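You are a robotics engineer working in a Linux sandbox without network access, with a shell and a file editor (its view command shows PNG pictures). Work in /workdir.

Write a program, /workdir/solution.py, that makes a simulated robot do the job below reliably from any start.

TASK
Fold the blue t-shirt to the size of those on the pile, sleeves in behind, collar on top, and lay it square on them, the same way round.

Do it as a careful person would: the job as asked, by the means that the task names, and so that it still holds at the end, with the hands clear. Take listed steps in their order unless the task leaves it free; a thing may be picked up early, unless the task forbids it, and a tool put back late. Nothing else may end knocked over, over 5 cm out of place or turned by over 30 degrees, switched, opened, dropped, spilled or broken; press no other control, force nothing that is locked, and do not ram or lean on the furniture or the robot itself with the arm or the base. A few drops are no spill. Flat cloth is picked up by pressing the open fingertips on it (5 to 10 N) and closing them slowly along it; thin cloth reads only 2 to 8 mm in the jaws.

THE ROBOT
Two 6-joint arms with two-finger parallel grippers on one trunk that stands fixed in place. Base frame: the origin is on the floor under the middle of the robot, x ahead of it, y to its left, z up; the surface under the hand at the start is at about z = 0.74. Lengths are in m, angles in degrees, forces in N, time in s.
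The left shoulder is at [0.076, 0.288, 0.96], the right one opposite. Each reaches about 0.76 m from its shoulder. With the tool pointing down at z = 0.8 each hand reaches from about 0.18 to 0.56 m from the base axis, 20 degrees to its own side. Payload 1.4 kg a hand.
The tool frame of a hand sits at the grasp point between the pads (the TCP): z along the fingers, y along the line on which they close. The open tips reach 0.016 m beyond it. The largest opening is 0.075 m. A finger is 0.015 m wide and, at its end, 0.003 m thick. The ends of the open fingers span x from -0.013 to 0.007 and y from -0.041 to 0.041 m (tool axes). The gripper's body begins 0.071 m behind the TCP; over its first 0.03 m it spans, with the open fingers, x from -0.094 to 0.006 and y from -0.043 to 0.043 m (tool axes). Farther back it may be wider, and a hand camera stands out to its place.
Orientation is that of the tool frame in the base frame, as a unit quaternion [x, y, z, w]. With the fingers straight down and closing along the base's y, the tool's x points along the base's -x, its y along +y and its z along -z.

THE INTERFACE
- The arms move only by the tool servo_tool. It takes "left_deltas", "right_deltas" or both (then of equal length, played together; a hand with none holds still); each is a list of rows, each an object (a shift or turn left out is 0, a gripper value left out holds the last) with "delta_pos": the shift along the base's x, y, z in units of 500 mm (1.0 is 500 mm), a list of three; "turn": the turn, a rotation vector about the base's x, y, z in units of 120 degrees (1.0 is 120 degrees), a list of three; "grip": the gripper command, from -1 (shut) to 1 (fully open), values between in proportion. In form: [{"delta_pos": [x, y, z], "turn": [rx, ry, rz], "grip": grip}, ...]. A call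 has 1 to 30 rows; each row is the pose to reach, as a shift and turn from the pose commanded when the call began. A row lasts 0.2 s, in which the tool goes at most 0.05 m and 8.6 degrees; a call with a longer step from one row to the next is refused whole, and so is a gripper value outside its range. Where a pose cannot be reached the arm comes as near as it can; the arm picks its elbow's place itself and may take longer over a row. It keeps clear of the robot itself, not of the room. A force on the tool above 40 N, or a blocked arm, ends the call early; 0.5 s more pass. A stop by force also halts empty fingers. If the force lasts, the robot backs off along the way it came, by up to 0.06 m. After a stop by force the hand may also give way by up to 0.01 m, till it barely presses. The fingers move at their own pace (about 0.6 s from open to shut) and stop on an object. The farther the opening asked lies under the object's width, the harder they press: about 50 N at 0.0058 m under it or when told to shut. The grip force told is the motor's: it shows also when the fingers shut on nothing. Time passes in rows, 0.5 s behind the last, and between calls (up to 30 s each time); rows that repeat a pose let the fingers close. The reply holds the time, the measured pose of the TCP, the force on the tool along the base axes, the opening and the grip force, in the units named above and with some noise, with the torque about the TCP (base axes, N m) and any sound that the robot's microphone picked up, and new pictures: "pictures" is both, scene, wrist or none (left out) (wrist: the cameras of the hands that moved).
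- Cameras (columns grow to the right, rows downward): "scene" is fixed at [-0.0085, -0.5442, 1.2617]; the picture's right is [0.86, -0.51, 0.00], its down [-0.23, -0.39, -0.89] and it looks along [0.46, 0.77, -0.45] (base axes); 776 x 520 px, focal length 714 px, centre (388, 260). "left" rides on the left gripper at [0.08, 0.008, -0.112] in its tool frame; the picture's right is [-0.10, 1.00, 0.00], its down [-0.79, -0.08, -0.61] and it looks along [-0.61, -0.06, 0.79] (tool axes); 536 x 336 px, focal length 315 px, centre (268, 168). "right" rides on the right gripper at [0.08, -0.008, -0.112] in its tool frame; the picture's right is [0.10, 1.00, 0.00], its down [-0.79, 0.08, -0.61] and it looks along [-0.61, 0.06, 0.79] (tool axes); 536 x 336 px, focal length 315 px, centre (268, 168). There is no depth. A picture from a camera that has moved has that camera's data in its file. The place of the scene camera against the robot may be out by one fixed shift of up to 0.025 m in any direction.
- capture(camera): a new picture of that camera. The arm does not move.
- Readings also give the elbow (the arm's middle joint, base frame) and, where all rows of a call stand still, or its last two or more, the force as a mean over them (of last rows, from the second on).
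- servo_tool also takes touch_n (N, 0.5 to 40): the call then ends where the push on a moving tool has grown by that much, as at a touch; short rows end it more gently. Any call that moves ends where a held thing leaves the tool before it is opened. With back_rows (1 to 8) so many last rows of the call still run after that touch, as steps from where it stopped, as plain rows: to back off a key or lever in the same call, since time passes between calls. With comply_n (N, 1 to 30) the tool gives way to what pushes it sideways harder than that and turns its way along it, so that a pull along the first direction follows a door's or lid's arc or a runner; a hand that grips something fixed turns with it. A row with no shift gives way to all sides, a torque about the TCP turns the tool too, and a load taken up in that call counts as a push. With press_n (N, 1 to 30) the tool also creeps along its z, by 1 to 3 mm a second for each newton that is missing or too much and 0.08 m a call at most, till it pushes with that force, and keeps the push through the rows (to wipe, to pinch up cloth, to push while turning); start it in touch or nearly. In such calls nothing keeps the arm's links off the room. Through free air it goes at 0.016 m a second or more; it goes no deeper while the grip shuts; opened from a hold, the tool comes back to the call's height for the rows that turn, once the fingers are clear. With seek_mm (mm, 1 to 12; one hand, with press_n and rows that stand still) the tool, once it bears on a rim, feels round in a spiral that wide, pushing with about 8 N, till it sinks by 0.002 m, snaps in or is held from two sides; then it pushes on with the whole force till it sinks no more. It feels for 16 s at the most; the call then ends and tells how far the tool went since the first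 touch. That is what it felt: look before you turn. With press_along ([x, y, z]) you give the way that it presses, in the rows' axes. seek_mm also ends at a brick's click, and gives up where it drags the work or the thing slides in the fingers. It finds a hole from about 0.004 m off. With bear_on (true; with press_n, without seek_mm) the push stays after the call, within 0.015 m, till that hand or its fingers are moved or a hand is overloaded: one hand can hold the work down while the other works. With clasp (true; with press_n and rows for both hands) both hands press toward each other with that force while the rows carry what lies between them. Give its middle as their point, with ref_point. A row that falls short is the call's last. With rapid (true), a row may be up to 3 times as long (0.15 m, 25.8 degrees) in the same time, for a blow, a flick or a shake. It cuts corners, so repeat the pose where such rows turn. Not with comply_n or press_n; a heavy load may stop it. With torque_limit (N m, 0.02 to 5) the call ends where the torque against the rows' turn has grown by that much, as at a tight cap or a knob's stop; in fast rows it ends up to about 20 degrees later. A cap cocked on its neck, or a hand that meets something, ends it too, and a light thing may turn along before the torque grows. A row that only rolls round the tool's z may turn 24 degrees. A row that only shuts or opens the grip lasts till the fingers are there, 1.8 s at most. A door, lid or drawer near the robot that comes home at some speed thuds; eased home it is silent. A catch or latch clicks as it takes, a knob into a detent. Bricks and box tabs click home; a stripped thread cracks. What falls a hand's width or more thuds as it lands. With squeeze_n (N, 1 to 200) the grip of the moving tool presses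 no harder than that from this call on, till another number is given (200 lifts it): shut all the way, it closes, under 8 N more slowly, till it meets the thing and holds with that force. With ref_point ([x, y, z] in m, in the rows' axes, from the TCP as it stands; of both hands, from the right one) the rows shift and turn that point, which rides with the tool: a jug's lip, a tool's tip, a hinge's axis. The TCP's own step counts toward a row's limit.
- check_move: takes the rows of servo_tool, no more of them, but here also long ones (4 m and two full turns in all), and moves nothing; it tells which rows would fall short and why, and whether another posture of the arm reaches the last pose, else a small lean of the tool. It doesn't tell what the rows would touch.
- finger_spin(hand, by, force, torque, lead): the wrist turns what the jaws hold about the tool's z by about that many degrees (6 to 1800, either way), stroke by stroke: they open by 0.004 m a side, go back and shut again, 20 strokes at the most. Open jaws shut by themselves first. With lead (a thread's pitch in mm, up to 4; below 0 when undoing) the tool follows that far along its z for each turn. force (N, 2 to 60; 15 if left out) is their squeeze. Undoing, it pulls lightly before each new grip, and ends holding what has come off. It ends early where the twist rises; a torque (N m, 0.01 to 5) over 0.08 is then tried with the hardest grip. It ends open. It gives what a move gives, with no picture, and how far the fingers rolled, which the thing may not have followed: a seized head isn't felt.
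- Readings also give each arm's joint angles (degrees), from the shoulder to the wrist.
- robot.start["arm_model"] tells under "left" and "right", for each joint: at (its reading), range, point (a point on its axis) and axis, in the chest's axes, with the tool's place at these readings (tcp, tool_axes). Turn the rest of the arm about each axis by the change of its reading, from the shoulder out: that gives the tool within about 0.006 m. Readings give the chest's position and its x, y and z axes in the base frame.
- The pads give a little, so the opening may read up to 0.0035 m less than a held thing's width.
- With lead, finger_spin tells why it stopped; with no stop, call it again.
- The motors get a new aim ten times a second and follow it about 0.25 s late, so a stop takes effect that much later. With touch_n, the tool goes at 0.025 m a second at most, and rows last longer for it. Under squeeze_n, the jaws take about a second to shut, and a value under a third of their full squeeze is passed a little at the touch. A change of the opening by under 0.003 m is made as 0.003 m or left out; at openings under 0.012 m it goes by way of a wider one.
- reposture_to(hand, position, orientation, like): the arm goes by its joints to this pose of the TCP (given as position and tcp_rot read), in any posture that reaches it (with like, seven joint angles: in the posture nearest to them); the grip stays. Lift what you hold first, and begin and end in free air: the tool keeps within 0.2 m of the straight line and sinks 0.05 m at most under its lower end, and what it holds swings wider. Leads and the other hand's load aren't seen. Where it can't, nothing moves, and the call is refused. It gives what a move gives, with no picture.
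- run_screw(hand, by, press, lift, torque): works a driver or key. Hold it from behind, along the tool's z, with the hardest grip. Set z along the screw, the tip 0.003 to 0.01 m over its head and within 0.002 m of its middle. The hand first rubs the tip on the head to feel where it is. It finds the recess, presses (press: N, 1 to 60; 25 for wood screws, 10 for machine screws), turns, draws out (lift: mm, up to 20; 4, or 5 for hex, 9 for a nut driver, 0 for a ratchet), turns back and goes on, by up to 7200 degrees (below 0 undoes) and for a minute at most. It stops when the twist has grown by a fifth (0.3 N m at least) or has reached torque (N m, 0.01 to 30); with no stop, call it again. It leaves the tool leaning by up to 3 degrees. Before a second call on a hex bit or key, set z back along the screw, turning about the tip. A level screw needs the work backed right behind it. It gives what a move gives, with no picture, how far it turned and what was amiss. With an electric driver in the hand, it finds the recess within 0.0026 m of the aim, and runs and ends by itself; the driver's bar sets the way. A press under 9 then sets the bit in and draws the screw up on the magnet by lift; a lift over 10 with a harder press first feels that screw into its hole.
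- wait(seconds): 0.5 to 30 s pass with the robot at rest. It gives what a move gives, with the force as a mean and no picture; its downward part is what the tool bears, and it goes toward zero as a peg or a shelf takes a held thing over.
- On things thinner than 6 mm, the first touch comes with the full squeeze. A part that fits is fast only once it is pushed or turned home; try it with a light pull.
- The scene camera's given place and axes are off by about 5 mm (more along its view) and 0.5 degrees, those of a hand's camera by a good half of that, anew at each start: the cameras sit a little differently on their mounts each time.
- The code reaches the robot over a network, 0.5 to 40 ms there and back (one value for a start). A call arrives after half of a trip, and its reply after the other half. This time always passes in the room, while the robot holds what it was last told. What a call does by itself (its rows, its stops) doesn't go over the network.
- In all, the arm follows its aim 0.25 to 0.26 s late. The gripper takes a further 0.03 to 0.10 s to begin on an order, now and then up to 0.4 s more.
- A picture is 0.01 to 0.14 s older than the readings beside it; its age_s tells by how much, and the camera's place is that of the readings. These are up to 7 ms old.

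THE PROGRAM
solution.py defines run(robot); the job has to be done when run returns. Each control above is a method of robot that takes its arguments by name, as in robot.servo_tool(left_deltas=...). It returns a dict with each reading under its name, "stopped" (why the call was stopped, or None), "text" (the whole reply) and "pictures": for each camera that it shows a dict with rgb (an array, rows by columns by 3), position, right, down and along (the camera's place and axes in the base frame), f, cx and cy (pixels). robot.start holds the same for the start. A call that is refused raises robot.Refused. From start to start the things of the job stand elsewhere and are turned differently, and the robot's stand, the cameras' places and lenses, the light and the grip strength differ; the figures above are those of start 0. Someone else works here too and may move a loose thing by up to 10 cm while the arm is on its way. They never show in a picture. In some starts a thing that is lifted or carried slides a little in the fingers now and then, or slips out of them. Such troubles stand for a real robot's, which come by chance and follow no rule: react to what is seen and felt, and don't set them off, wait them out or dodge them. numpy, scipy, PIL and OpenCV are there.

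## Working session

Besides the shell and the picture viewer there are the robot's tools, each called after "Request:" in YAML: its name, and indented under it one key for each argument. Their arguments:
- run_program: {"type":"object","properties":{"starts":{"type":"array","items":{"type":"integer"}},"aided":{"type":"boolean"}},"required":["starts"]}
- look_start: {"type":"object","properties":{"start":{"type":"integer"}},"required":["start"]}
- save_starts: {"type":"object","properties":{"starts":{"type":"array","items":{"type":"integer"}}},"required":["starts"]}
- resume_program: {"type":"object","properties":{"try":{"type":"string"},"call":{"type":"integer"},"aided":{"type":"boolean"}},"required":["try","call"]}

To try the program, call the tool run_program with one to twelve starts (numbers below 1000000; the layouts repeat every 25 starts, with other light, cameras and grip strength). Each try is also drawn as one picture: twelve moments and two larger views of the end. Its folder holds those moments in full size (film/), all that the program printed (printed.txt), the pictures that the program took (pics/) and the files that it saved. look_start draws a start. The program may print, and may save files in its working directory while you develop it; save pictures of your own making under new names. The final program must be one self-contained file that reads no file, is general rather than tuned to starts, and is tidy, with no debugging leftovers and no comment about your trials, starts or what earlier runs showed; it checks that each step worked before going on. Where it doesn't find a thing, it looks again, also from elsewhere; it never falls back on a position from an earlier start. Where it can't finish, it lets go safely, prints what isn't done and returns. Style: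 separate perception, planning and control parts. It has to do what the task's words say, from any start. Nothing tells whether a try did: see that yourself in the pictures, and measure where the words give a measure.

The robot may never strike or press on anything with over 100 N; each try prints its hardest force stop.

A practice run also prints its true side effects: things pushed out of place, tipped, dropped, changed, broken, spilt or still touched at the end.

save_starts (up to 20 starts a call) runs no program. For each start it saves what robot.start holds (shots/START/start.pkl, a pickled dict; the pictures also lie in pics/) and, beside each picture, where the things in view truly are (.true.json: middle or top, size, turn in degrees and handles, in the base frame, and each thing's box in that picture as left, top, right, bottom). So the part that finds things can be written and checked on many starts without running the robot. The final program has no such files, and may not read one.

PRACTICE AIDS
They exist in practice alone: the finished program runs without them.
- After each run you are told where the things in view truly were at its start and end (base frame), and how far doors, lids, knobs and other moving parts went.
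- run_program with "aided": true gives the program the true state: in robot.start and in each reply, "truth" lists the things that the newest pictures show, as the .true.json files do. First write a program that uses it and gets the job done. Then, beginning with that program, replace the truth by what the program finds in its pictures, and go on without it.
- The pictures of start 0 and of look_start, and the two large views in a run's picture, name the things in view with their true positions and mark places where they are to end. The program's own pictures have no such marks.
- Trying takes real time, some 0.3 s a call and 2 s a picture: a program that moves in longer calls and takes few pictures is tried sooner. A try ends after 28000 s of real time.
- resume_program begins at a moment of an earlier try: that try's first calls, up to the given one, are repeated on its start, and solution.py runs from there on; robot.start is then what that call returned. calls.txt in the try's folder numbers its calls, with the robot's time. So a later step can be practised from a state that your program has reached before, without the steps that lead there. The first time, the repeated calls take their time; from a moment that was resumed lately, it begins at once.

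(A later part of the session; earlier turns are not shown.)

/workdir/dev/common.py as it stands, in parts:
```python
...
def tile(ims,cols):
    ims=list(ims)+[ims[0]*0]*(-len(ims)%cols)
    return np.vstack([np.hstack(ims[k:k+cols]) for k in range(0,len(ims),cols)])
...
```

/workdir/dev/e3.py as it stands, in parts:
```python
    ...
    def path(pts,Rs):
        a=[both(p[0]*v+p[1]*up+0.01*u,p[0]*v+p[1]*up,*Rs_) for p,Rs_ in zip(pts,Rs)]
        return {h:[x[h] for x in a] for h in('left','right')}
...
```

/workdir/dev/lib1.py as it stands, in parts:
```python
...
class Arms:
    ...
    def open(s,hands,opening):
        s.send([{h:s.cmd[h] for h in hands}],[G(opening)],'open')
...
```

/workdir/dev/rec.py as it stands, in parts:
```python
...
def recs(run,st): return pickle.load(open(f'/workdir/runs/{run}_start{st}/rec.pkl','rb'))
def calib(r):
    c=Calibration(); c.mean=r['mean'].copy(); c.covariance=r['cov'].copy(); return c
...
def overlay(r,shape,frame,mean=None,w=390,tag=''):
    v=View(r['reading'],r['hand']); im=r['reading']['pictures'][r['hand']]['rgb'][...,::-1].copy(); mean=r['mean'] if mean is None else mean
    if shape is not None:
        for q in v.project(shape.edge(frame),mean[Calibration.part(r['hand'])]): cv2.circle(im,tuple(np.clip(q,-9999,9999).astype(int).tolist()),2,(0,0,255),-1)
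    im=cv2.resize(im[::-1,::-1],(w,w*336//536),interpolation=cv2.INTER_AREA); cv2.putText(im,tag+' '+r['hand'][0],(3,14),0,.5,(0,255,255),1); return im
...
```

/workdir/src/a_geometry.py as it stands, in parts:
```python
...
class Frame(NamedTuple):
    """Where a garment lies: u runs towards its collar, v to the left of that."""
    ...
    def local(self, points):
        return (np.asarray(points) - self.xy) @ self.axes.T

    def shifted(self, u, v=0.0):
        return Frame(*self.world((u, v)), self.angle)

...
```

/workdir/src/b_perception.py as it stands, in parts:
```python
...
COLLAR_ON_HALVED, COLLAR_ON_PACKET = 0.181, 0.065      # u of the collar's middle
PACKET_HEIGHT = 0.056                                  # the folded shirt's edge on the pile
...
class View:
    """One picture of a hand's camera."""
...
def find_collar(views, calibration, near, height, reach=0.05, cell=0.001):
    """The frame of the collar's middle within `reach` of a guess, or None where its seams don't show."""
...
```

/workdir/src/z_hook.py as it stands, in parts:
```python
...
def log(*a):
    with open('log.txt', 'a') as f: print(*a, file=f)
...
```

```bash
cd /workdir && tail -n 45 runs/033_start15/log.txt | cut -c1-330
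```

```text
#26 t=90 pile_views.rest.fly | r [ 271. -321. 237.] e[ 1. -1. -3.] 0.6d Fz -2.1 gap 0.0747 0N
#27 t=93 measure_pile.pile_views.fly | l [ 275. -124. 152.] e[2. 1. 2.] 0.4d Fz -2.8 gap 0.0747 0N
LOC the pile [10, 11, 12] ok (0.316 -0.180 2.8) sup 0.84 spread 1.2 err [-0.5  4. ] -1.2
   cal [ 0.2  0.7  0.5  2.   1.  -0.9] [13.  -2.3  1.7] [ 2.2 -0.3  1.1] [-0.1 -0.2 -0.2  0.7 -0.8 -4.5] [ 1.7  4.7 -0.8] [ 1.7  2.  -1.7]
#28 t=97 fold_onto_pile.meet_halved_shirt.fly | l [437. 116. 162.] e[ 0. -1. 2.] 0.6d Fz -1.4 gap 0.0747 0N
#29 t=100 fold_onto_pile.meet_halved_shirt.fly | l [437. 117. 75.] e[ 1. -1. 5.] 0.3d Fz 0.5 gap 0.0747 0N | r [334. 4. 73.] e[ 1. -0. 3.] 0.4d Fz 1.7 gap 0.0747 0N
LOC the half-folded t-shirt [13] ok (0.401 -0.053 48.4) sup 0.95 spread 6.0 neck [213.6  -1.2]
COL [14] [-1. -1.] 6.0 neck [33.4 -3.7]
#30 t=102 fold.take.pinch | l [449. 133. 27.] e[-0. -2. 4.] 0.5d Fz 1.6 gap 0.0648 0N | r [344. 20. 26.] e[-3. -2. 0.] 0.3d Fz 2.8 gap 0.0646 0N
#31 t=105 fold.take.pinch | l [448. 135. 0.] e[12. -6. 17.] 2.8d Fz 5.8 gap 0.0646 0N | r [347. 22. 10.] e[17. 19. 28.] 5.3d Fz 12.3 gap 0.0644 0N
#32 t=109 fold.take.pinch | l [447. 135. 0.] e[11. -5. 17.] 2.5d Fz 3.8 gap 0.0074 11N | r [350. 25. 9.] e[19. 22. 28.] 6.0d Fz 10.7 gap 0.0072 8N
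#33 t=114 take.pinch.grip | l [447. 134. -0.] e[10. -6. 16.] 2.4d Fz 6.2 gap 0.0065 30N | r [350. 25. 9.] e[19. 22. 28.] 6.0d Fz 10.5 gap 0.0072 8N
#34 t=120 fold_onto_pile.fold.carry | l [ 369. -115. 368.] e[-3. 4. -4.] 1.8d Fz -3.6 gap 0.0063 29N | r [ 219. -125. 402.] e[ 2. 2. -0.] 0.6d Fz 1.9 gap 0.0070 6N
#35 t=125 fold_onto_pile.fold.carry | l [ 376. -223. 138.] e[-2. -2. -5.] 0.7d Fz -0.3 gap 0.0063 28N | r [ 224. -242. 163.] e[ 0. -1. 1.] 0.7d Fz 1.5 gap 0.0068 6N
  >> right hand out of reach, approached as far as the arm can: row 19 (row 19: the arm would meet the robot's body; short by 0.016 m and 0.0 degrees)
#36 t=125 fold_onto_pile.fold.carry | l [ 374. -207. 134.] e[-2. -2. -4.] 0.6d Fz 0.3 gap 0.0063 28N | r [ 224. -242. 163.] e[ 0. -0. 0.] 0.8d Fz 0.2 gap 0.0068 7N
  >> right hand out of reach, approached as far as the arm can: row 1 (row 1: the arm would meet the robot's body; short by 0.036 m and 0.0 degrees)
#37 t=126 fold_onto_pile.fold.carry | l [ 377. -219. 146.] e[-1. 2. 2.] 0.6d Fz -1.5 gap 0.0063 28N | r [ 224. -242. 163.] e[ 0. -1. 1.] 0.7d Fz 0.2 gap 0.0068 6N
  >> right hand out of reach, approached as far as the arm can: row 1 (row 1: the arm would meet the robot's body; short by 0.016 m and 0.0 degrees)
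#38 t=127 fold_onto_pile.fold.carry | l [ 373. -207. 133.] e[-3. -2. -5.] 0.7d Fz 0.5 gap 0.0063 29N | r [ 224. -242. 163.] e[ 0. -1. 1.] 0.8d Fz -0.1 gap 0.0068 6N
  >> right hand out of reach, approached as far as the arm can: row 1 (row 1: the arm would meet the robot's body; short by 0.035 m and 0.0 degrees)
#39 t=128 fold_onto_pile.fold.carry | l [ 376. -219. 145.] e[-2. 2. 1.] 0.7d Fz -2.6 gap 0.0063 28N | r [ 224. -242. 163.] e[ 0. -0. 0.] 0.7d Fz 0.3 gap 0.0068 6N
  >> right hand out of reach, approached as far as the arm can: row 1 (row 1: the arm would meet the robot's body; short by 0.017 m and 0.0 degrees)
#40 t=129 fold_onto_pile.fold.carry | l [ 373. -206. 132.] e[-3. -1. -6.] 1.1d Fz -2.1 gap 0.0063 28N | r [ 223. -242. 163.] e[ 0. -0. 0.] 0.8d Fz -0.9 gap 0.0068 6N
  >> right hand out of reach, approached as far as the arm can: row 1 (row 1: the arm would meet the robot's body; short by 0.036 m and 0.0 degrees)
#41 t=129 fold_shirt.fold_onto_pile.fold | l [ 378. -217. 145.] e[1. 3. 2.] 0.7d Fz -1.1 gap 0.0063 29N | r [ 224. -242. 163.] e[ 0. -0. 0.] 0.7d Fz 0.6 gap 0.0068 6N
  >> right hand out of reach, approached as far as the arm can: row 1 (row 1: the arm would meet the robot's body; short by 0.017 m and 0.0 degrees)
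#42 t=130 fold_shirt.fold_onto_pile.fold | l [ 374. -206. 133.] e[-3. -1. -6.] 1.1d Fz -2.0 gap 0.0063 29N | r [ 223. -242. 163.] e[0. 0. 0.] 0.8d Fz -0.1 gap 0.0068 6N
  >> right hand out of reach, approached as far as the arm can: row 1 (row 1: the arm would meet the robot's body; short by 0.037 m and 0.0 degrees)
#43 t=131 let_go | l [ 374. -206. 120.] e[-3. -1. 1.] 0.8d Fz 2.7 gap 0.0063 28N | r [ 224. -242. 163.] e[0. 0. 0.] 0.9d Fz 0.8 gap 0.0068 6N
  >> right hand out of reach, approached as far as the arm can: row 1 (row 1: the arm would meet the robot's body; short by 0.019 m and 0.0 degrees)
#44 t=132 let_go | l [ 373. -209. 109.] e[-4. -4. 9.] 1.1d Fz 1.9 gap 0.0063 29N | r [ 226. -242. 163.] e[0. 0. 0.] 1.2d Fz -0.1 gap 0.0068 6N
  >> right hand out of reach, approached as far as the arm can: row 1 (row 1: the arm would meet the robot's body; short by 0.038 m and 0.0 degrees)
#45 t=132 let_go.grip | l [ 374. -206. 102.] e[-3. -1. 1.] 0.6d Fz 1.0 gap 0.0302 0N | r [ 224. -242. 163.] e[-2. 0. -0.] 0.6d Fz 0.3 gap 0.0298 0N
#46 t=134 let_go | l [ 377. -206. 159.] e[-0. -1. -1.] 0.3d Fz 1.7 gap 0.0302 0N | r [ 220. -242. 221.] e[-6. 0. -2.] 0.3d Fz -3.4 gap 0.0298 0N
#47 t=138 return_pile.rest.fly | l [271. 318. 238.] e[ 1. -2. -2.] 0.2d Fz -2.4 gap 0.0749 0N
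#48 t=143 return_pile.fly | r [310. -41. 124.] e[-6. 1. 4.] 0.8d Fz 1.2 gap 0.0747 0N
#49 t=145 return_pile.push | r [309. -41. 36.] e[-6. 0. 6.] 0.6d Fz 0.8 gap 0.0747 0N
#50 t=146 return_pile.push | r [310. -40. 16.] e[-6. 1. 5.] 0.7d Fz 1.6 gap 0.0747 0N
#51 t=152 return_pile.push | r [ 319. -444. 11.] e[-8. 4. -0.] 1.1d Fz 0.5 gap 0.0747 0N
#52 t=154 return_pile.push | r [ 320. -423. 158.] e[-7. -1. -3.] 0.6d Fz -2.7 gap 0.0747 0N
#53 t=157 spot_pile.overhead.fly | r [ 310. -553. 209.] e[-5. 1. -0.] 0.6d Fz -1.1 gap 0.0747 0N
OVER [15] [  2.5  23.5 -40.5  10.5] pile (0.3228 -0.5461 1.3) true [0.342, -0.534, 0.771]
#54 t=160 rest.fly | r [ 265. -322. 242.] e[-5. -2. 2.] 0.3d Fz 1.9 gap 0.0747 0N
wall 558
```

```bash
cd /workdir && for s in 53 1012 13 4 7 14 1034; do echo == $s; grep -E "^(COL|OVER)|>>" runs/033_start$s/log.txt | cut -c1-260; tail -n 1 runs/033_start$s/log.txt; done; cat dev/fin.py
```

```text
== 53
COL [16] [ 8. -7.] 6.0 neck [30.1 -6. ]
  >> stopped in row 7 (right hand): the held thing left the tool; the commanded pose is now the measured one
  >> stopped in row 2 (left hand): the held thing left the tool; the commanded pose is now the measured one
COL [19] NONE
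OVER [17, 18, 19] [-15.5   8.5   4.5  -1.5] pile (0.3600 -0.1445 3.2) true [0.365, -0.144, 0.771]
OVER [20] [-9.5 17.5  4.5 -4.5] pile (0.3756 -0.3393 1.9) true [0.378, -0.333, 0.771]
wall 477
== 1012
  >> left hand out of reach, approached as far as the arm can: row 6 (row 6: the arm would meet the robot's body; short by 0.007 m and 0.0 degrees)
COL [14] [ 0. -1.] -6.0 neck [32.9 -2. ]
COL [17] [4. 3.] -6.0 neck [24.7  0.6]
OVER [15, 16, 17] [-0.5 14.5  7.5 -4.5] pile (0.3207 -0.1453 4.5) true [0.321, -0.145, 0.771]
OVER [18] [-33.5   8.5 -31.5 -79.5] pile (0.3231 -0.4400 2.5) true [0.341, -0.43, 0.771]
OVER [19] [-147.5    8.5   -7.5  -49.5] pile (0.3231 -0.4400 2.5) true [0.341, -0.43, 0.771]
OVER [20] [-30.5   8.5   1.5 -79.5] pile (0.3231 -0.4400 2.5) true [0.341, -0.43, 0.771]
wall 565
== 13
  >> left hand out of reach, approached as far as the arm can: row 6 (row 6: the arm would meet the robot's body; short by 0.009 m and 0.0 degrees)
COL [16] [-2.  0.] 6.0 neck [35.2 -6.4]
  >> stopped in row 7 (right hand): the held thing left the tool; the commanded pose is now the measured one
COL [19] [ 4. 26.] -18.0 neck [25.8 -1.3]
OVER [17, 18, 19] [-21.5  11.5  19.5  -1.5] pile (0.4053 -0.1507 1.2) true [0.406, -0.147, 0.771]
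OVER [20] [-36.5  20.5  16.5  -7.5] pile (0.4191 -0.3871 1.6) true [0.426, -0.379, 0.771]
wall 559
== 4
COL [14] [1. 2.] 6.0 neck [35.5 -3.8]
  >> stopped in row 7 (right hand): the held thing left the tool; the commanded pose is now the measured one
COL [17] NONE
OVER [15, 16, 17] [-24.5  17.5  13.5 -25.5] pile (0.3169 -0.1469 4.0) true [0.32, -0.148, 0.771]
OVER [18] [-21.5  14.5  10.5 -22.5] pile (0.3215 -0.4353 2.2) true [0.341, -0.428, 0.771]
wall 502
== 7
COL [15] [-1. -6.] 6.0 neck [37.9 -4.3]
COL [18] [1. 7.] -18.0 neck [27.9  4.6]
OVER [16, 17, 18] [-21.5  17.5  13.5  -7.5] pile (0.3593 -0.1483 3.4) true [0.363, -0.146, 0.771]
OVER [19] [ -9.5  17.5   7.5 -10.5] pile (0.3732 -0.4854 1.9) true [0.386, -0.476, 0.771]
wall 511
== 14
  >> left hand out of reach, approached as far as the arm can: row 5 (row 5: the arm would meet the robot's body; short by 0.006 m and 0.0 degrees)
  >> left hand out of reach, approached as far as the arm can: row 1 (row 1: the arm would meet the robot's body; short by 0.015 m and 0.0 degrees)
COL [16] [-3. -5.] 6.0 neck [32.7 -3.5]
  >> stopped in row 7 (right hand): the held thing left the tool; the commanded pose is now the measured one
COL [19] [ 9. 37.] -18.0 neck [25.2 -6.3]
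OVER [17, 18, 19] [-18.5   5.5  22.5  -4.5] pile (0.4045 -0.1451 1.1) true [0.405, -0.145, 0.771]
OVER [20] [-36.5  20.5  16.5 -13.5] pile (0.4188 -0.3862 3.0) true [0.42, -0.379, 0.771]
wall 596
== 1034
  >> left hand out of reach, approached as far as the arm can: row 5 (row 5: the arm would meet the robot's body; short by 0.011 m and 0.0 degrees)
  >> left hand out of reach, approached as far as the arm can: row 1 (row 1: the arm would meet the robot's body; short by 0.019 m and 0.0 degrees)
COL [16] [-2. -5.] 6.0 neck [37.1 -2.4]
  >> stopped in row 7 (right hand): the held thing left the tool; the commanded pose is now the measured one
COL [19] [-1.  6.] -6.0 neck [25.8  3.8]
OVER [17, 18, 19] [-24.5  11.5  13.5  -4.5] pile (0.3595 -0.1445 3.4) true [0.362, -0.144, 0.771]
  >> stopped in row 13 (right hand): the force on the tool passed its limit at 40 N (the readings are from after the stop); the commanded pose is now the measured one
OVER [20] [ -0.5  14.5 -91.5  94.5] pile (0.3595 -0.1445 3.4) true [0.377, -0.238, 0.771]
OVER [21] [-3.5  5.5 13.5 -7.5] pile (0.3752 -0.3360 1.7) true [0.397, -0.32, 0.771]
wall 537
"""fin.py RUN starts... : top-down view of the packet in the pile's true frame + numbers from the truth"""
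import sys; sys.path.insert(0,'/workdir/dev'); from rec import *
import re
run=sys.argv[1]; ims=[]; N=360; size=0.32; res=size/N
for st in sys.argv[2:]:
    R=recs(run,st)
    L=open(f'/workdir/runs/{run}_start{st}/log.txt').read(); m=re.findall(r'OVER \[(\d+), (\d+), (\d+)\] (.*?) pile \(([-\d. ]+)\)',L)
    if not m: print(st,'no packet'); continue
    for mm in (m if os.environ.get('ALL') else m[-1:]):
        im=np.zeros((N,N,3),np.uint8); P=true_pile(R[int(mm[0])]); E=Frame(*map(float,mm[4].split()))
        for i in (int(mm[1]),int(mm[0])):
            r=R[i]; v=View(r['reading'],r['hand'])
            U,V=np.meshgrid(np.linspace(size/2,-size/2,N),np.linspace(size/2,-size/2,N),indexing='ij')
            W=P.world(np.dstack([U,V])); px=v.project(np.dstack([W,np.full((N,N),0.797)]),r['mean'][Calibration.part(r['hand'])]).astype('f4')-.5
            a=cv2.remap(np.ascontiguousarray(r['reading']['pictures'][r['hand']]['rgb']),px[...,0],px[...,1],cv2.INTER_LINEAR)[...,::-1]; k=(v.sample(v.clear,px,0)>0)|(im.sum(2)==0); im[k]=a[k]
        q=lambda uv:(int((size/2-uv[1])/res),int((size/2-uv[0])/res))
        cv2.rectangle(im,q((.1145,.0945)),q((-.1145,-.0945)),(255,255,255),1)
        b=r['truth']['blue']; C=P.local(np.array(b['corners'])[:,:2])
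        cv2.polylines(im,[np.array([q(c) for c in C])],True,(0,0,255),1); cv2.circle(im,q(P.local(b['neck'][:2])),4,(0,255,255),-1)
        for c in b['own_corners']: cv2.circle(im,q(P.local(c[:2])),3,(0,255,0),-1)
        cv2.putText(im,f'{st}',(3,14),0,.5,(0,255,255),1); ims.append(im)
        C=np.array(sorted(C.tolist())); C=np.array(sorted(C[:2].tolist(),key=lambda c:-c[1])+sorted(C[2:].tolist(),key=lambda c:-c[1]))
        print(st,'NL NR FL FR',(C*1000).round().astype(int).tolist(),'neck',(P.local(b['neck'][:2])*1000).round(),'top',b['top_z'],'over',mm[3],'pile err',(P.local(E.xy)*1000).round(),'%.1f'%(E.angle-P.angle),*re.findall(r'VAR (.*)',L))
cv2.imwrite('/workdir/v/a.png',tile(ims,min(len(ims),4)))
```

```bash
cd /workdir && grep -B6 -A8 "40 N" runs/033_start1034/log.txt | cut -c1-260; for s in 1012 14 1034; do grep -B2 -A1 "meet the robot" runs/033_start$s/log.txt | cut -c1-260; done; grep -B4 -A4 "row 2 (left" runs/033_start53/log.txt | cut -c1-260
```

```text
OVER [17, 18, 19] [-24.5  11.5  13.5  -4.5] pile (0.3595 -0.1445 3.4) true [0.362, -0.144, 0.771]
#48 t=146 return_pile.rest.fly | l [269. 320. 238.] e[-1. -0. -2.] 1.0d Fz -0.4 gap 0.0748 0N
#49 t=150 return_pile.fly | r [350. -9. 122.] e[-3. -2. 2.] 0.5d Fz 0.5 gap 0.0750 0N
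#50 t=151 return_pile.push | r [351. -8. 31.] e[-2. -2. 1.] 0.4d Fz 0.9 gap 0.0750 0N
#51 t=152 return_pile.push | r [351. -8. 11.] e[-2. -2. -0.] 0.6d Fz 2.8 gap 0.0750 0N
#52 t=156 return_pile.push | r [ 373. -142. 10.] e[0. 0. 0.] 0.0d Fz 0.7 gap 0.0750 0N
  >> stopped in row 13 (right hand): the force on the tool passed its limit at 40 N (the readings are from after the stop); the commanded pose is now the measured one
#53 t=157 return_pile.push | r [ 370. -119. 159.] e[-1. -2. -1.] 0.7d Fz -2.7 gap 0.0750 0N
#54 t=159 spot_pile.overhead.fly | r [ 365. -153. 208.] e[ 1. 1. -1.] 0.4d Fz 0.5 gap 0.0750 0N
OVER [20] [ -0.5  14.5 -91.5  94.5] pile (0.3595 -0.1445 3.4) true [0.377, -0.238, 0.771]
#55 t=162 return_pile.fly | r [ 343. -100. 125.] e[ 1. -0. 5.] 0.8d Fz 0.2 gap 0.0750 0N
#56 t=163 return_pile.push | r [ 343. -101. 34.] e[ 1. -1. 4.] 0.6d Fz 1.1 gap 0.0750 0N
#57 t=164 return_pile.push | r [ 343. -101. 14.] e[ 0. -1. 3.] 0.6d Fz 1.3 gap 0.0750 0N
#58 t=167 return_pile.push | r [ 367. -227. 9.] e[ 2. 10. -2.] 2.0d Fz -0.3 gap 0.0750 0N
#59 t=169 return_pile.push | r [ 362. -213. 159.] e[-2. 0. -2.] 0.7d Fz -0.9 gap 0.0750 0N
#12 t=38 fold_in_half.release.grip | l [310. 94. 24.] e[ 2. -0. 2.] 0.6d Fz 1.0 gap 0.0198 0N | r [531. -88. 24.] e[-0. 6. 2.] 1.2d Fz 0.2 gap 0.0198 0N
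#13 t=40 fold_shirt.fold_in_half.release | l [280. 62. 9.] e[1. 1. 0.] 0.2d Fz 0.6 gap 0.0198 0N | r [ 498. -131. 7.] e[-2. 1. -2.] 0.4d Fz -3.6 gap 0.0198 0N
  >> left hand out of reach, approached as far as the arm can: row 6 (row 6: the arm would meet the robot's body; short by 0.007 m and 0.0 degrees)
#14 t=41 fold_shirt.fold_in_half.release | l [275. 57. 166.] e[-1. 1. -3.] 0.4d Fz -2.6 gap 0.0198 0N | r [ 499. -131. 164.] e[-1. 1. -5.] 0.4d Fz -3.5 gap 0.0198 0N
#12 t=38 fold_in_half.release.grip | l [311. 93. 24.] e[ 2. -1. 2.] 0.6d Fz 0.4 gap 0.0197 0N | r [534. -92. 24.] e[2. 2. 2.] 0.6d Fz 0.2 gap 0.0197 0N
#13 t=39 fold_shirt.fold_in_half.release | l [285. 66. 10.] e[1. 1. 0.] 0.3d Fz 1.0 gap 0.0197 0N | r [ 503. -126. 5.] e[-1. 0. -4.] 0.8d Fz -3.1 gap 0.0197 0N
  >> left hand out of reach, approached as far as the arm can: row 5 (row 5: the arm would meet the robot's body; short by 0.006 m and 0.0 degrees)
#14 t=40 fold_shirt.fold_in_half.release | l [286. 66. 11.] e[0. 0. 0.] 0.4d Fz 0.3 gap 0.0197 0N | r [ 499. -132. 5.] e[-1. 0. -4.] 0.6d Fz -2.8 gap 0.0197 0N
  >> left hand out of reach, approached as far as the arm can: row 1 (row 1: the arm would meet the robot's body; short by 0.015 m and 0.0 degrees)
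#15 t=41 fold_shirt.fold_in_half.release | l [275. 56. 165.] e[-2. 0. -4.] 0.4d Fz -3.0 gap 0.0197 0N | r [ 497. -133. 164.] e[-3. -1. -5.] 0.7d Fz -3.0 gap 0.0197 0N
#13 t=48 fold_in_half.release.grip | l [312. 93. 24.] e[ 4. -1. 2.] 0.7d Fz 1.6 gap 0.0205 0N | r [531. -91. 28.] e[-1. 3. 5.] 0.9d Fz 0.2 gap 0.0204 0N
#14 t=49 fold_shirt.fold_in_half.release | l [288. 69. 11.] e[0. 0. 0.] 0.2d Fz 1.2 gap 0.0205 0N | r [ 506. -123. 8.] e[ 2. 3. -1.] 0.5d Fz -0.9 gap 0.0204 0N
  >> left hand out of reach, approached as far as the arm can: row 5 (row 5: the arm would meet the robot's body; short by 0.011 m and 0.0 degrees)
#15 t=50 fold_shirt.fold_in_half.release | l [288. 69. 11.] e[0. 0. 0.] 0.2d Fz 1.5 gap 0.0205 0N | r [ 502. -128. 8.] e[ 2. 4. -1.] 0.4d Fz -0.2 gap 0.0204 0N
  >> left hand out of reach, approached as far as the arm can: row 1 (row 1: the arm would meet the robot's body; short by 0.019 m and 0.0 degrees)
#16 t=51 fold_shirt.fold_in_half.release | l [279. 57. 166.] e[ 3. 2. -3.] 0.3d Fz -1.8 gap 0.0205 0N | r [ 499. -130. 163.] e[-0. 2. -6.] 0.6d Fz -2.0 gap 0.0204 0N
#33 t=93 fold.take.pinch | l [449. 180. 4.] e[13. -5. 17.] 3.0d Fz 7.2 gap 0.0650 0N | r [342. 63. 6.] e[16. 23. 28.] 6.0d Fz 9.4 gap 0.0645 0N
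#34 t=97 fold.take.pinch | l [447. 178. 6.] e[0. 0. 0.] 0.0d Fz 0.6 gap 0.0093 3N | r [347. 68. 9.] e[0. 0. 0.] 0.0d Fz 2.4 gap 0.0083 3N
  >> stopped in row 7 (right hand): the held thing left the tool; the commanded pose is now the measured one
#35 t=98 fold.take.pinch | l [448. 177. 6.] e[0. 0. 0.] 0.0d Fz 0.1 gap 0.0118 1N | r [347. 70. 10.] e[0. 0. 0.] 0.0d Fz -0.1 gap 0.0083 2N
  >> stopped in row 2 (left hand): the held thing left the tool; the commanded pose is now the measured one
#36 t=103 take.pinch.grip | l [448. 178. 6.] e[0. 0. 0.] 0.1d Fz 0.2 gap 0.0066 25N | r [347. 70. 10.] e[-0. -0. -0.] 0.0d Fz 0.1 gap 0.0054 45N
#37 t=109 fold_onto_pile.fold.carry | l [414. -82. 372.] e[-7. 1. 0.] 1.2d Fz 3.2 gap 0.0065 24N | r [262. -92. 399.] e[ 6. 0. -3.] 1.4d Fz 2.2 gap 0.0054 44N
#38 t=115 fold_onto_pile.fold.carry | l [ 417. -100. 72.] e[-5. -5. 4.] 0.7d Fz 0.4 gap 0.0065 24N | r [ 262. -103. 69.] e[5. 1. 1.] 1.5d Fz 0.6 gap 0.0053 44N
#39 t=121 fold_onto_pile.release.grip | l [418. -98. 70.] e[-4. -3. 2.] 0.3d Fz 0.5 gap 0.0206 0N | r [ 258. -104. 68.] e[ 1. -0. 0.] 0.7d Fz 0.5 gap 0.0203 0N
```

```bash
cd /workdir && grep -h "return_pile.push" runs/03[0-3]_start*/log.txt | awk 'NR%4==3' | cut -c1-200 | head -40; ls runs/033_start1034 runs/033_start1034/film; tail -n 20 runs/033_start1034/calls.txt | cut -c1-200
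```

```text
#60 t=165 return_pile.push | r [ 322. -339. 9.] e[ 0. 3. -2.] 0.7d Fz -2.2 gap 0.0749 0N
#60 t=201 return_pile.push | r [ 383. -225. 8.] e[ 1. 6. -3.] 0.9d Fz -0.3 gap 0.0750 0N
#47 t=158 return_pile.push | r [ 430. -279. 9.] e[-0. 4. -2.] 1.0d Fz -1.2 gap 0.0750 0N
#59 t=151 return_pile.push | r [ 415. -284. 10.] e[-1. 7. -1.] 1.4d Fz -1.0 gap 0.0751 0N
#47 t=152 return_pile.push | r [ 326. -444. 10.] e[-1. 4. -1.] 0.8d Fz 2.4 gap 0.0750 0N
#49 t=153 return_pile.push | r [ 331. -333. 5.] e[-1. 3. -6.] 0.7d Fz -2.1 gap 0.0750 0N
#47 t=148 return_pile.push | r [ 381. -239. 8.] e[ 2. 8. -3.] 1.2d Fz -1.4 gap 0.0750 0N
#47 t=140 return_pile.push | r [359. -88. 11.] e[0. 0. 0.] 0.0d Fz -0.1 gap 0.0744 0N
#53 t=153 return_pile.push | r [ 378. -369. 9.] e[ 2. 6. -2.] 0.9d Fz -0.4 gap 0.0744 0N
#48 t=151 return_pile.push | r [ 330. -335. 9.] e[ 1. 6. -2.] 1.0d Fz -2.2 gap 0.0749 0N
#52 t=156 return_pile.push | r [ 373. -142. 10.] e[0. 0. 0.] 0.0d Fz 0.7 gap 0.0750 0N
#58 t=167 return_pile.push | r [ 367. -227. 9.] e[ 2. 10. -2.] 2.0d Fz -0.3 gap 0.0750 0N
#51 t=158 return_pile.push | r [ 415. -285. 6.] e[-2. 4. -5.] 0.4d Fz -1.5 gap 0.0750 0N
#52 t=162 return_pile.push | r [ 412. -283. 5.] e[-2. 5. -6.] 0.6d Fz -1.4 gap 0.0751 0N
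#51 t=152 return_pile.push | r [ 319. -444. 11.] e[-8. 4. -0.] 1.1d Fz 0.5 gap 0.0747 0N
#49 t=150 return_pile.push | r [ 326. -333. 6.] e[-1. 4. -5.] 0.9d Fz -1.1 gap 0.0746 0N
#51 t=152 return_pile.push | r [ 374. -236. 7.] e[-0. 4. -4.] 0.9d Fz -1.0 gap 0.0748 0N
#49 t=147 return_pile.push | r [ 377. -382. 10.] e[ 2. 5. -1.] 0.9d Fz -2.0 gap 0.0747 0N
runs/033_start1034:
calls.txt
film
film.png
log.txt
pics
printed.txt
rec.pkl
solution.py

runs/033_start1034/film:
00_0s.png
01_13s.png
02_37s.png
03_49s.png
04_65s.png
05_79s.png
06_98s.png
07_113s.png
08_126s.png
09_142s.png
10_159s.png
11_175s.png
64 136.0 s capture
65 138.3 s servo_tool
66 141.8 s servo_tool
67 141.9 s capture
68 145.5 s servo_tool
69 150.0 s servo_tool
70 151.3 s servo_tool
71 152.4 s servo_tool
72 155.5 s servo_tool
73 157.0 s servo_tool
74 159.3 s servo_tool
75 159.3 s capture
76 161.9 s servo_tool
77 163.2 s servo_tool
78 164.3 s servo_tool
79 167.0 s servo_tool
80 168.6 s servo_tool
81 170.9 s servo_tool
82 170.9 s capture
83 175.3 s servo_tool
```

```bash
cd /workdir && python -c "
from PIL import Image
im=Image.open('runs/033_start4/film.png'); print(im.size)
"; ls runs/033_start4/pics | tail; cat runs/033_start4/printed.txt | tail -5; python dev/fin.py 031 $(ls runs | grep ^031 | sed 's/.*start//')
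```

```text
(1280, 1000)
055_left.json
055_left.png
075_right.json
075_right.png
077_right.json
077_right.png
081_left.json
081_left.png
091_right.json
091_right.png
Not done: the collar does not show in the middle on top; the folded t-shirt does not match the pile's edges
1012 no packet
1034 no packet
13 no packet
14 no packet
15 no packet
4 no packet
53 no packet
7 no packetTraceback (most recent call last):
  File "/workdir/dev/fin.py", line 24, in <module>
    cv2.imwrite('/workdir/v/a.png',tile(ims,min(len(ims),4)))
                                   ~~~~^^^^^^^^^^^^^^^^^^^^^
  File "/workdir/dev/common.py", line 28, in tile
    ims=list(ims)+[ims[0]*0]*(-len(ims)%cols)
                   ~~~^^^
IndexError: list index out of range
```

View /workdir/runs/033_start4/film.png

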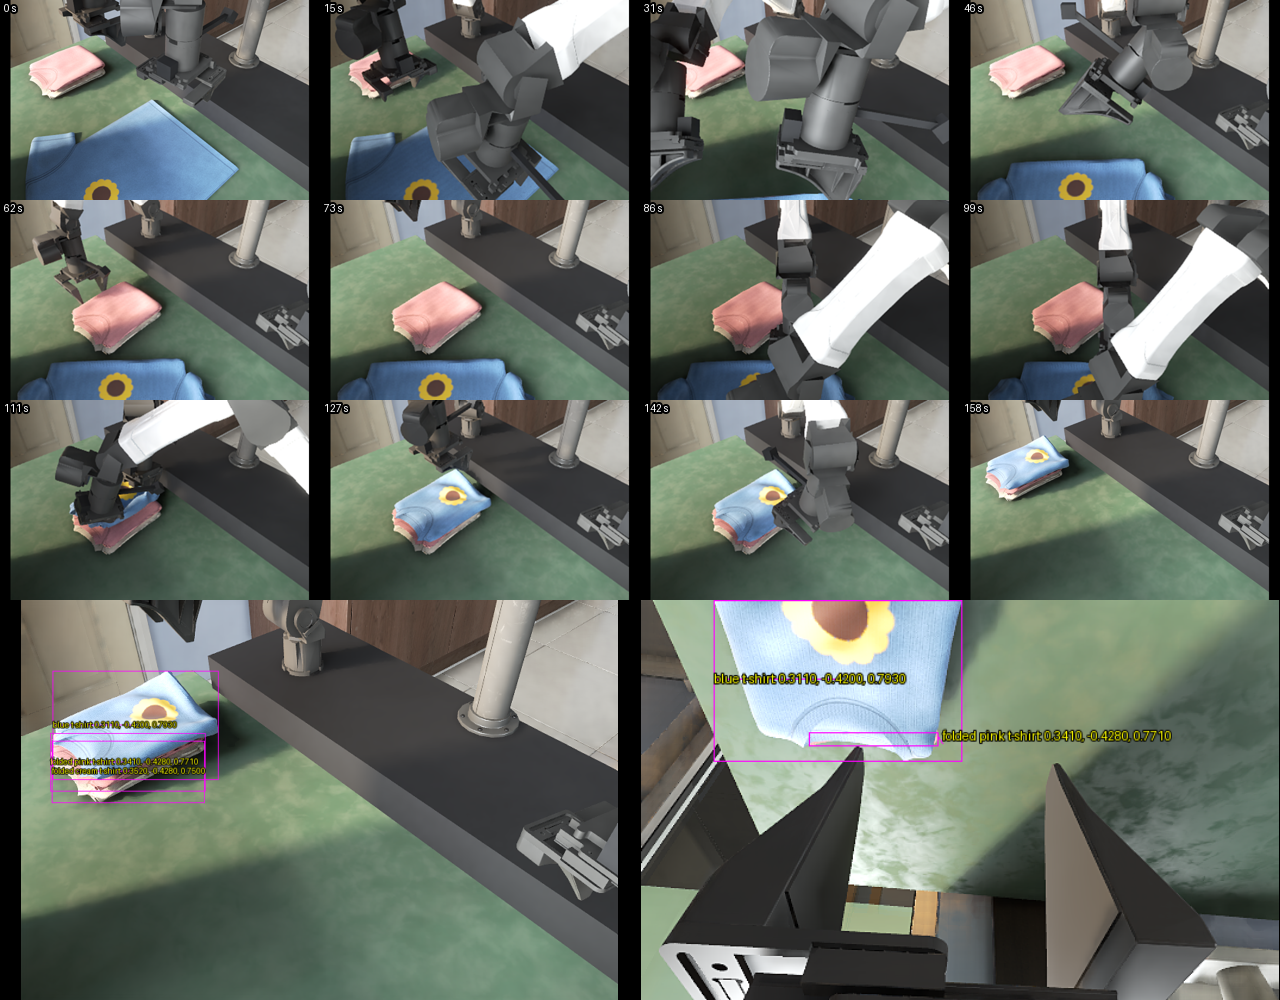

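```bash
cd /workdir && cat dev/rec.py; cat > dev/pilet.py <<'E'
import sys; sys.path.insert(0,'/workdir/dev'); from rec import *
run=sys.argv[1]
for st in sys.argv[2:]:
    last=None; out=[]
    for r in recs(run,st):
        t=r['truth']
        if 'pink' in t and 'cream' in t:
            k=(tuple(t['pink']['centre'][:2]),t['pink']['yaw'],tuple(t['cream']['centre'][:2]),t['cream']['yaw'])
            if k!=last: out.append('p%s %s c-p%s %s'%(k[0],k[1]+90,((np.array(k[2])-k[0])*1000).round(),k[3]+90)); last=k
    print(st,' | '.join(out))
E
python dev/pilet.py 033 53 1012 13 4 15 7 14 1034
```

```text
import sys,os; sys.path.insert(0,'/workdir/dev'); from common import *
exec(''.join(open('/workdir/src/'+f).read() for f in sorted(os.listdir('/workdir/src')) if f[0] in 'abc'))
np.set_printoptions(suppress=True,precision=1,linewidth=200)
def recs(run,st): return pickle.load(open(f'/workdir/runs/{run}_start{st}/rec.pkl','rb'))
def calib(r):
    c=Calibration(); c.mean=r['mean'].copy(); c.covariance=r['cov'].copy(); return c
def true_pile(r): o=r['truth']['pink']; return Frame(*o['centre'][:2],o['yaw']+90)
def true_shirt(r): o,n=shirt_frame(r['truth']['blue']); return Frame(*o,bearing(n))
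def overlay(r,shape,frame,mean=None,w=390,tag=''):
    v=View(r['reading'],r['hand']); im=r['reading']['pictures'][r['hand']]['rgb'][...,::-1].copy(); mean=r['mean'] if mean is None else mean
    if shape is not None:
        for q in v.project(shape.edge(frame),mean[Calibration.part(r['hand'])]): cv2.circle(im,tuple(np.clip(q,-9999,9999).astype(int).tolist()),2,(0,0,255),-1)
    im=cv2.resize(im[::-1,::-1],(w,w*336//536),interpolation=cv2.INTER_AREA); cv2.putText(im,tag+' '+r['hand'][0],(3,14),0,.5,(0,255,255),1); return im
def recal(run,st):
    import re
    R=recs(run,st); L=open(f'/workdir/runs/{run}_start{st}/log.txt').read(); c=Calibration()
    for ids,f in re.findall(r'LOC the blue t-shirt \[([\d, ]+)\] ok \(([-\d. ]+)\)',L):
        locate(FLAT_SHIRT,[View(R[int(i)]['reading'],R[int(i)]['hand']) for i in ids.split(',')],c,Frame(*map(float,f.split())),True)
    return R,L,c
53 p(0.377, -0.335) 1.0 c-p[10.  4.] -1.0 | p(0.365, -0.144) 3.0 c-p[13.  4.] 3.0 | p(0.378, -0.333) -1.0 c-p[10.  0.] -1.0
1012 p(0.327, -0.435) 1.0 c-p[10.  4.] -1.0 | p(0.321, -0.145) 4.0 c-p[12.  4.] 4.0 | p(0.341, -0.43) 1.0 c-p[10.  0.] 0.0
13 p(0.427, -0.385) 1.0 c-p[10.  5.] -1.0 | p(0.406, -0.147) 2.0 c-p[13.  2.] 1.0 | p(0.406, -0.147) 1.0 c-p[13.  2.] 1.0 | p(0.426, -0.379) 1.0 c-p[11.  1.] 0.0
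4 p(0.327, -0.435) 1.0 c-p[10.  4.] -1.0 | p(0.321, -0.148) 4.0 c-p[12.  4.] 4.0 | p(0.32, -0.148) 4.0 c-p[13.  4.] 4.0 | p(0.341, -0.428) 1.0 c-p[11.  0.] 0.0
15 p(0.327, -0.535) 1.0 c-p[10.  4.] -1.0 | p(0.316, -0.184) 4.0 c-p[12.  4.] 4.0 | p(0.342, -0.534) 1.0 c-p[11. -2.] 0.0
7 p(0.377, -0.485) 1.0 c-p[10.  4.] -1.0 | p(0.363, -0.146) 4.0 c-p[12.  4.] 4.0 | p(0.386, -0.476) 0.0 c-p[10. -1.] 0.0
14 p(0.427, -0.385) 1.0 c-p[10.  4.] -1.0 | p(0.405, -0.145) 1.0 c-p[11.  1.] 0.0 | p(0.42, -0.379) 0.0 c-p[10.  1.] 0.0
1034 p(0.377, -0.335) 1.0 c-p[10.  5.] -1.0 | p(0.362, -0.144) 4.0 c-p[13.  5.] 4.0 | p(0.377, -0.238) 1.0 c-p[12.  1.] 1.0 | p(0.397, -0.32) 0.0 c-p[11.  0.] 0.0
```

```bash
cd /workdir && cat > dev/colp.py <<'E'
import sys; sys.path.insert(0,'/workdir/dev'); from rec import *
import re
run=sys.argv[1]; ims=[]
for st in sys.argv[2:]:
    R=recs(run,st); L=open(f'/workdir/runs/{run}_start{st}/log.txt').read(); m=re.findall(r'OVER \[(\d+), (\d+), (\d+)\] (.*?) pile \(([-\d. ]+)\)',L)
    if not m: continue
    mm=m[-1]; E=Frame(*map(float,mm[4].split())); V=[View(R[int(i)]['reading'],R[int(i)]['hand']) for i in mm[:3]]; c=calib(R[int(mm[0])])
    neck=R[int(mm[0])]['truth']['blue']['neck']; out=[]
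    for vs in (V[:1],V[:2],V[2:]):
        f=find_collar(vs,c,E.shifted(COLLAR_ON_PACKET),PACKET_HEIGHT)
        out.append(None if f is None else '%s %.0f n%s'%((E.local(f.xy)*1000).round(),f.angle-E.angle,(f.local(neck[:2])*1000).round()))
    print(st,'neck z',neck[2:],out)
    i=int(mm[2]); ims+=[overlay(R[k],None,None,w=300,tag=f'{st} {k}') for k in (i-2,i,i+1)]
cv2.imwrite('/workdir/v/a.png',tile(ims,6))
E
python dev/colp.py 033 53 1012 13 4 7 14 1034
```

```text
53 neck z [0.783] ['[73. -1.] 18 n[30.  2.]', '[73. -1.] 18 n[30.  2.]', None]
1012 neck z [0.788] [None, None, '[69.  3.] -6 n[25.  1.]']
13 neck z [0.783] ['[66. 27.] -18 n[29. -1.]', '[66. 27.] -18 n[29. -1.]', '[69. 26.] -18 n[26. -1.]']
4 neck z [0.783] ['[60.  0.] 6 n[31.  0.]', '[60.  0.] 6 n[31.  0.]', None]
7 neck z [0.783] ['[63. -4.] 6 n[32.  3.]', '[63. -4.] 6 n[32.  3.]', '[66.  7.] -18 n[28.  5.]']
14 neck z [0.799] ['[73. 42.] -18 n[ 28. -11.]', '[73. 42.] -18 n[ 28. -11.]', '[74. 37.] -18 n[25. -6.]']
1034 neck z [0.783] ['[64. 18.] -18 n[28. -2.]', '[64. 18.] -18 n[28. -2.]', '[64.  6.] -6 n[26.  4.]']
```

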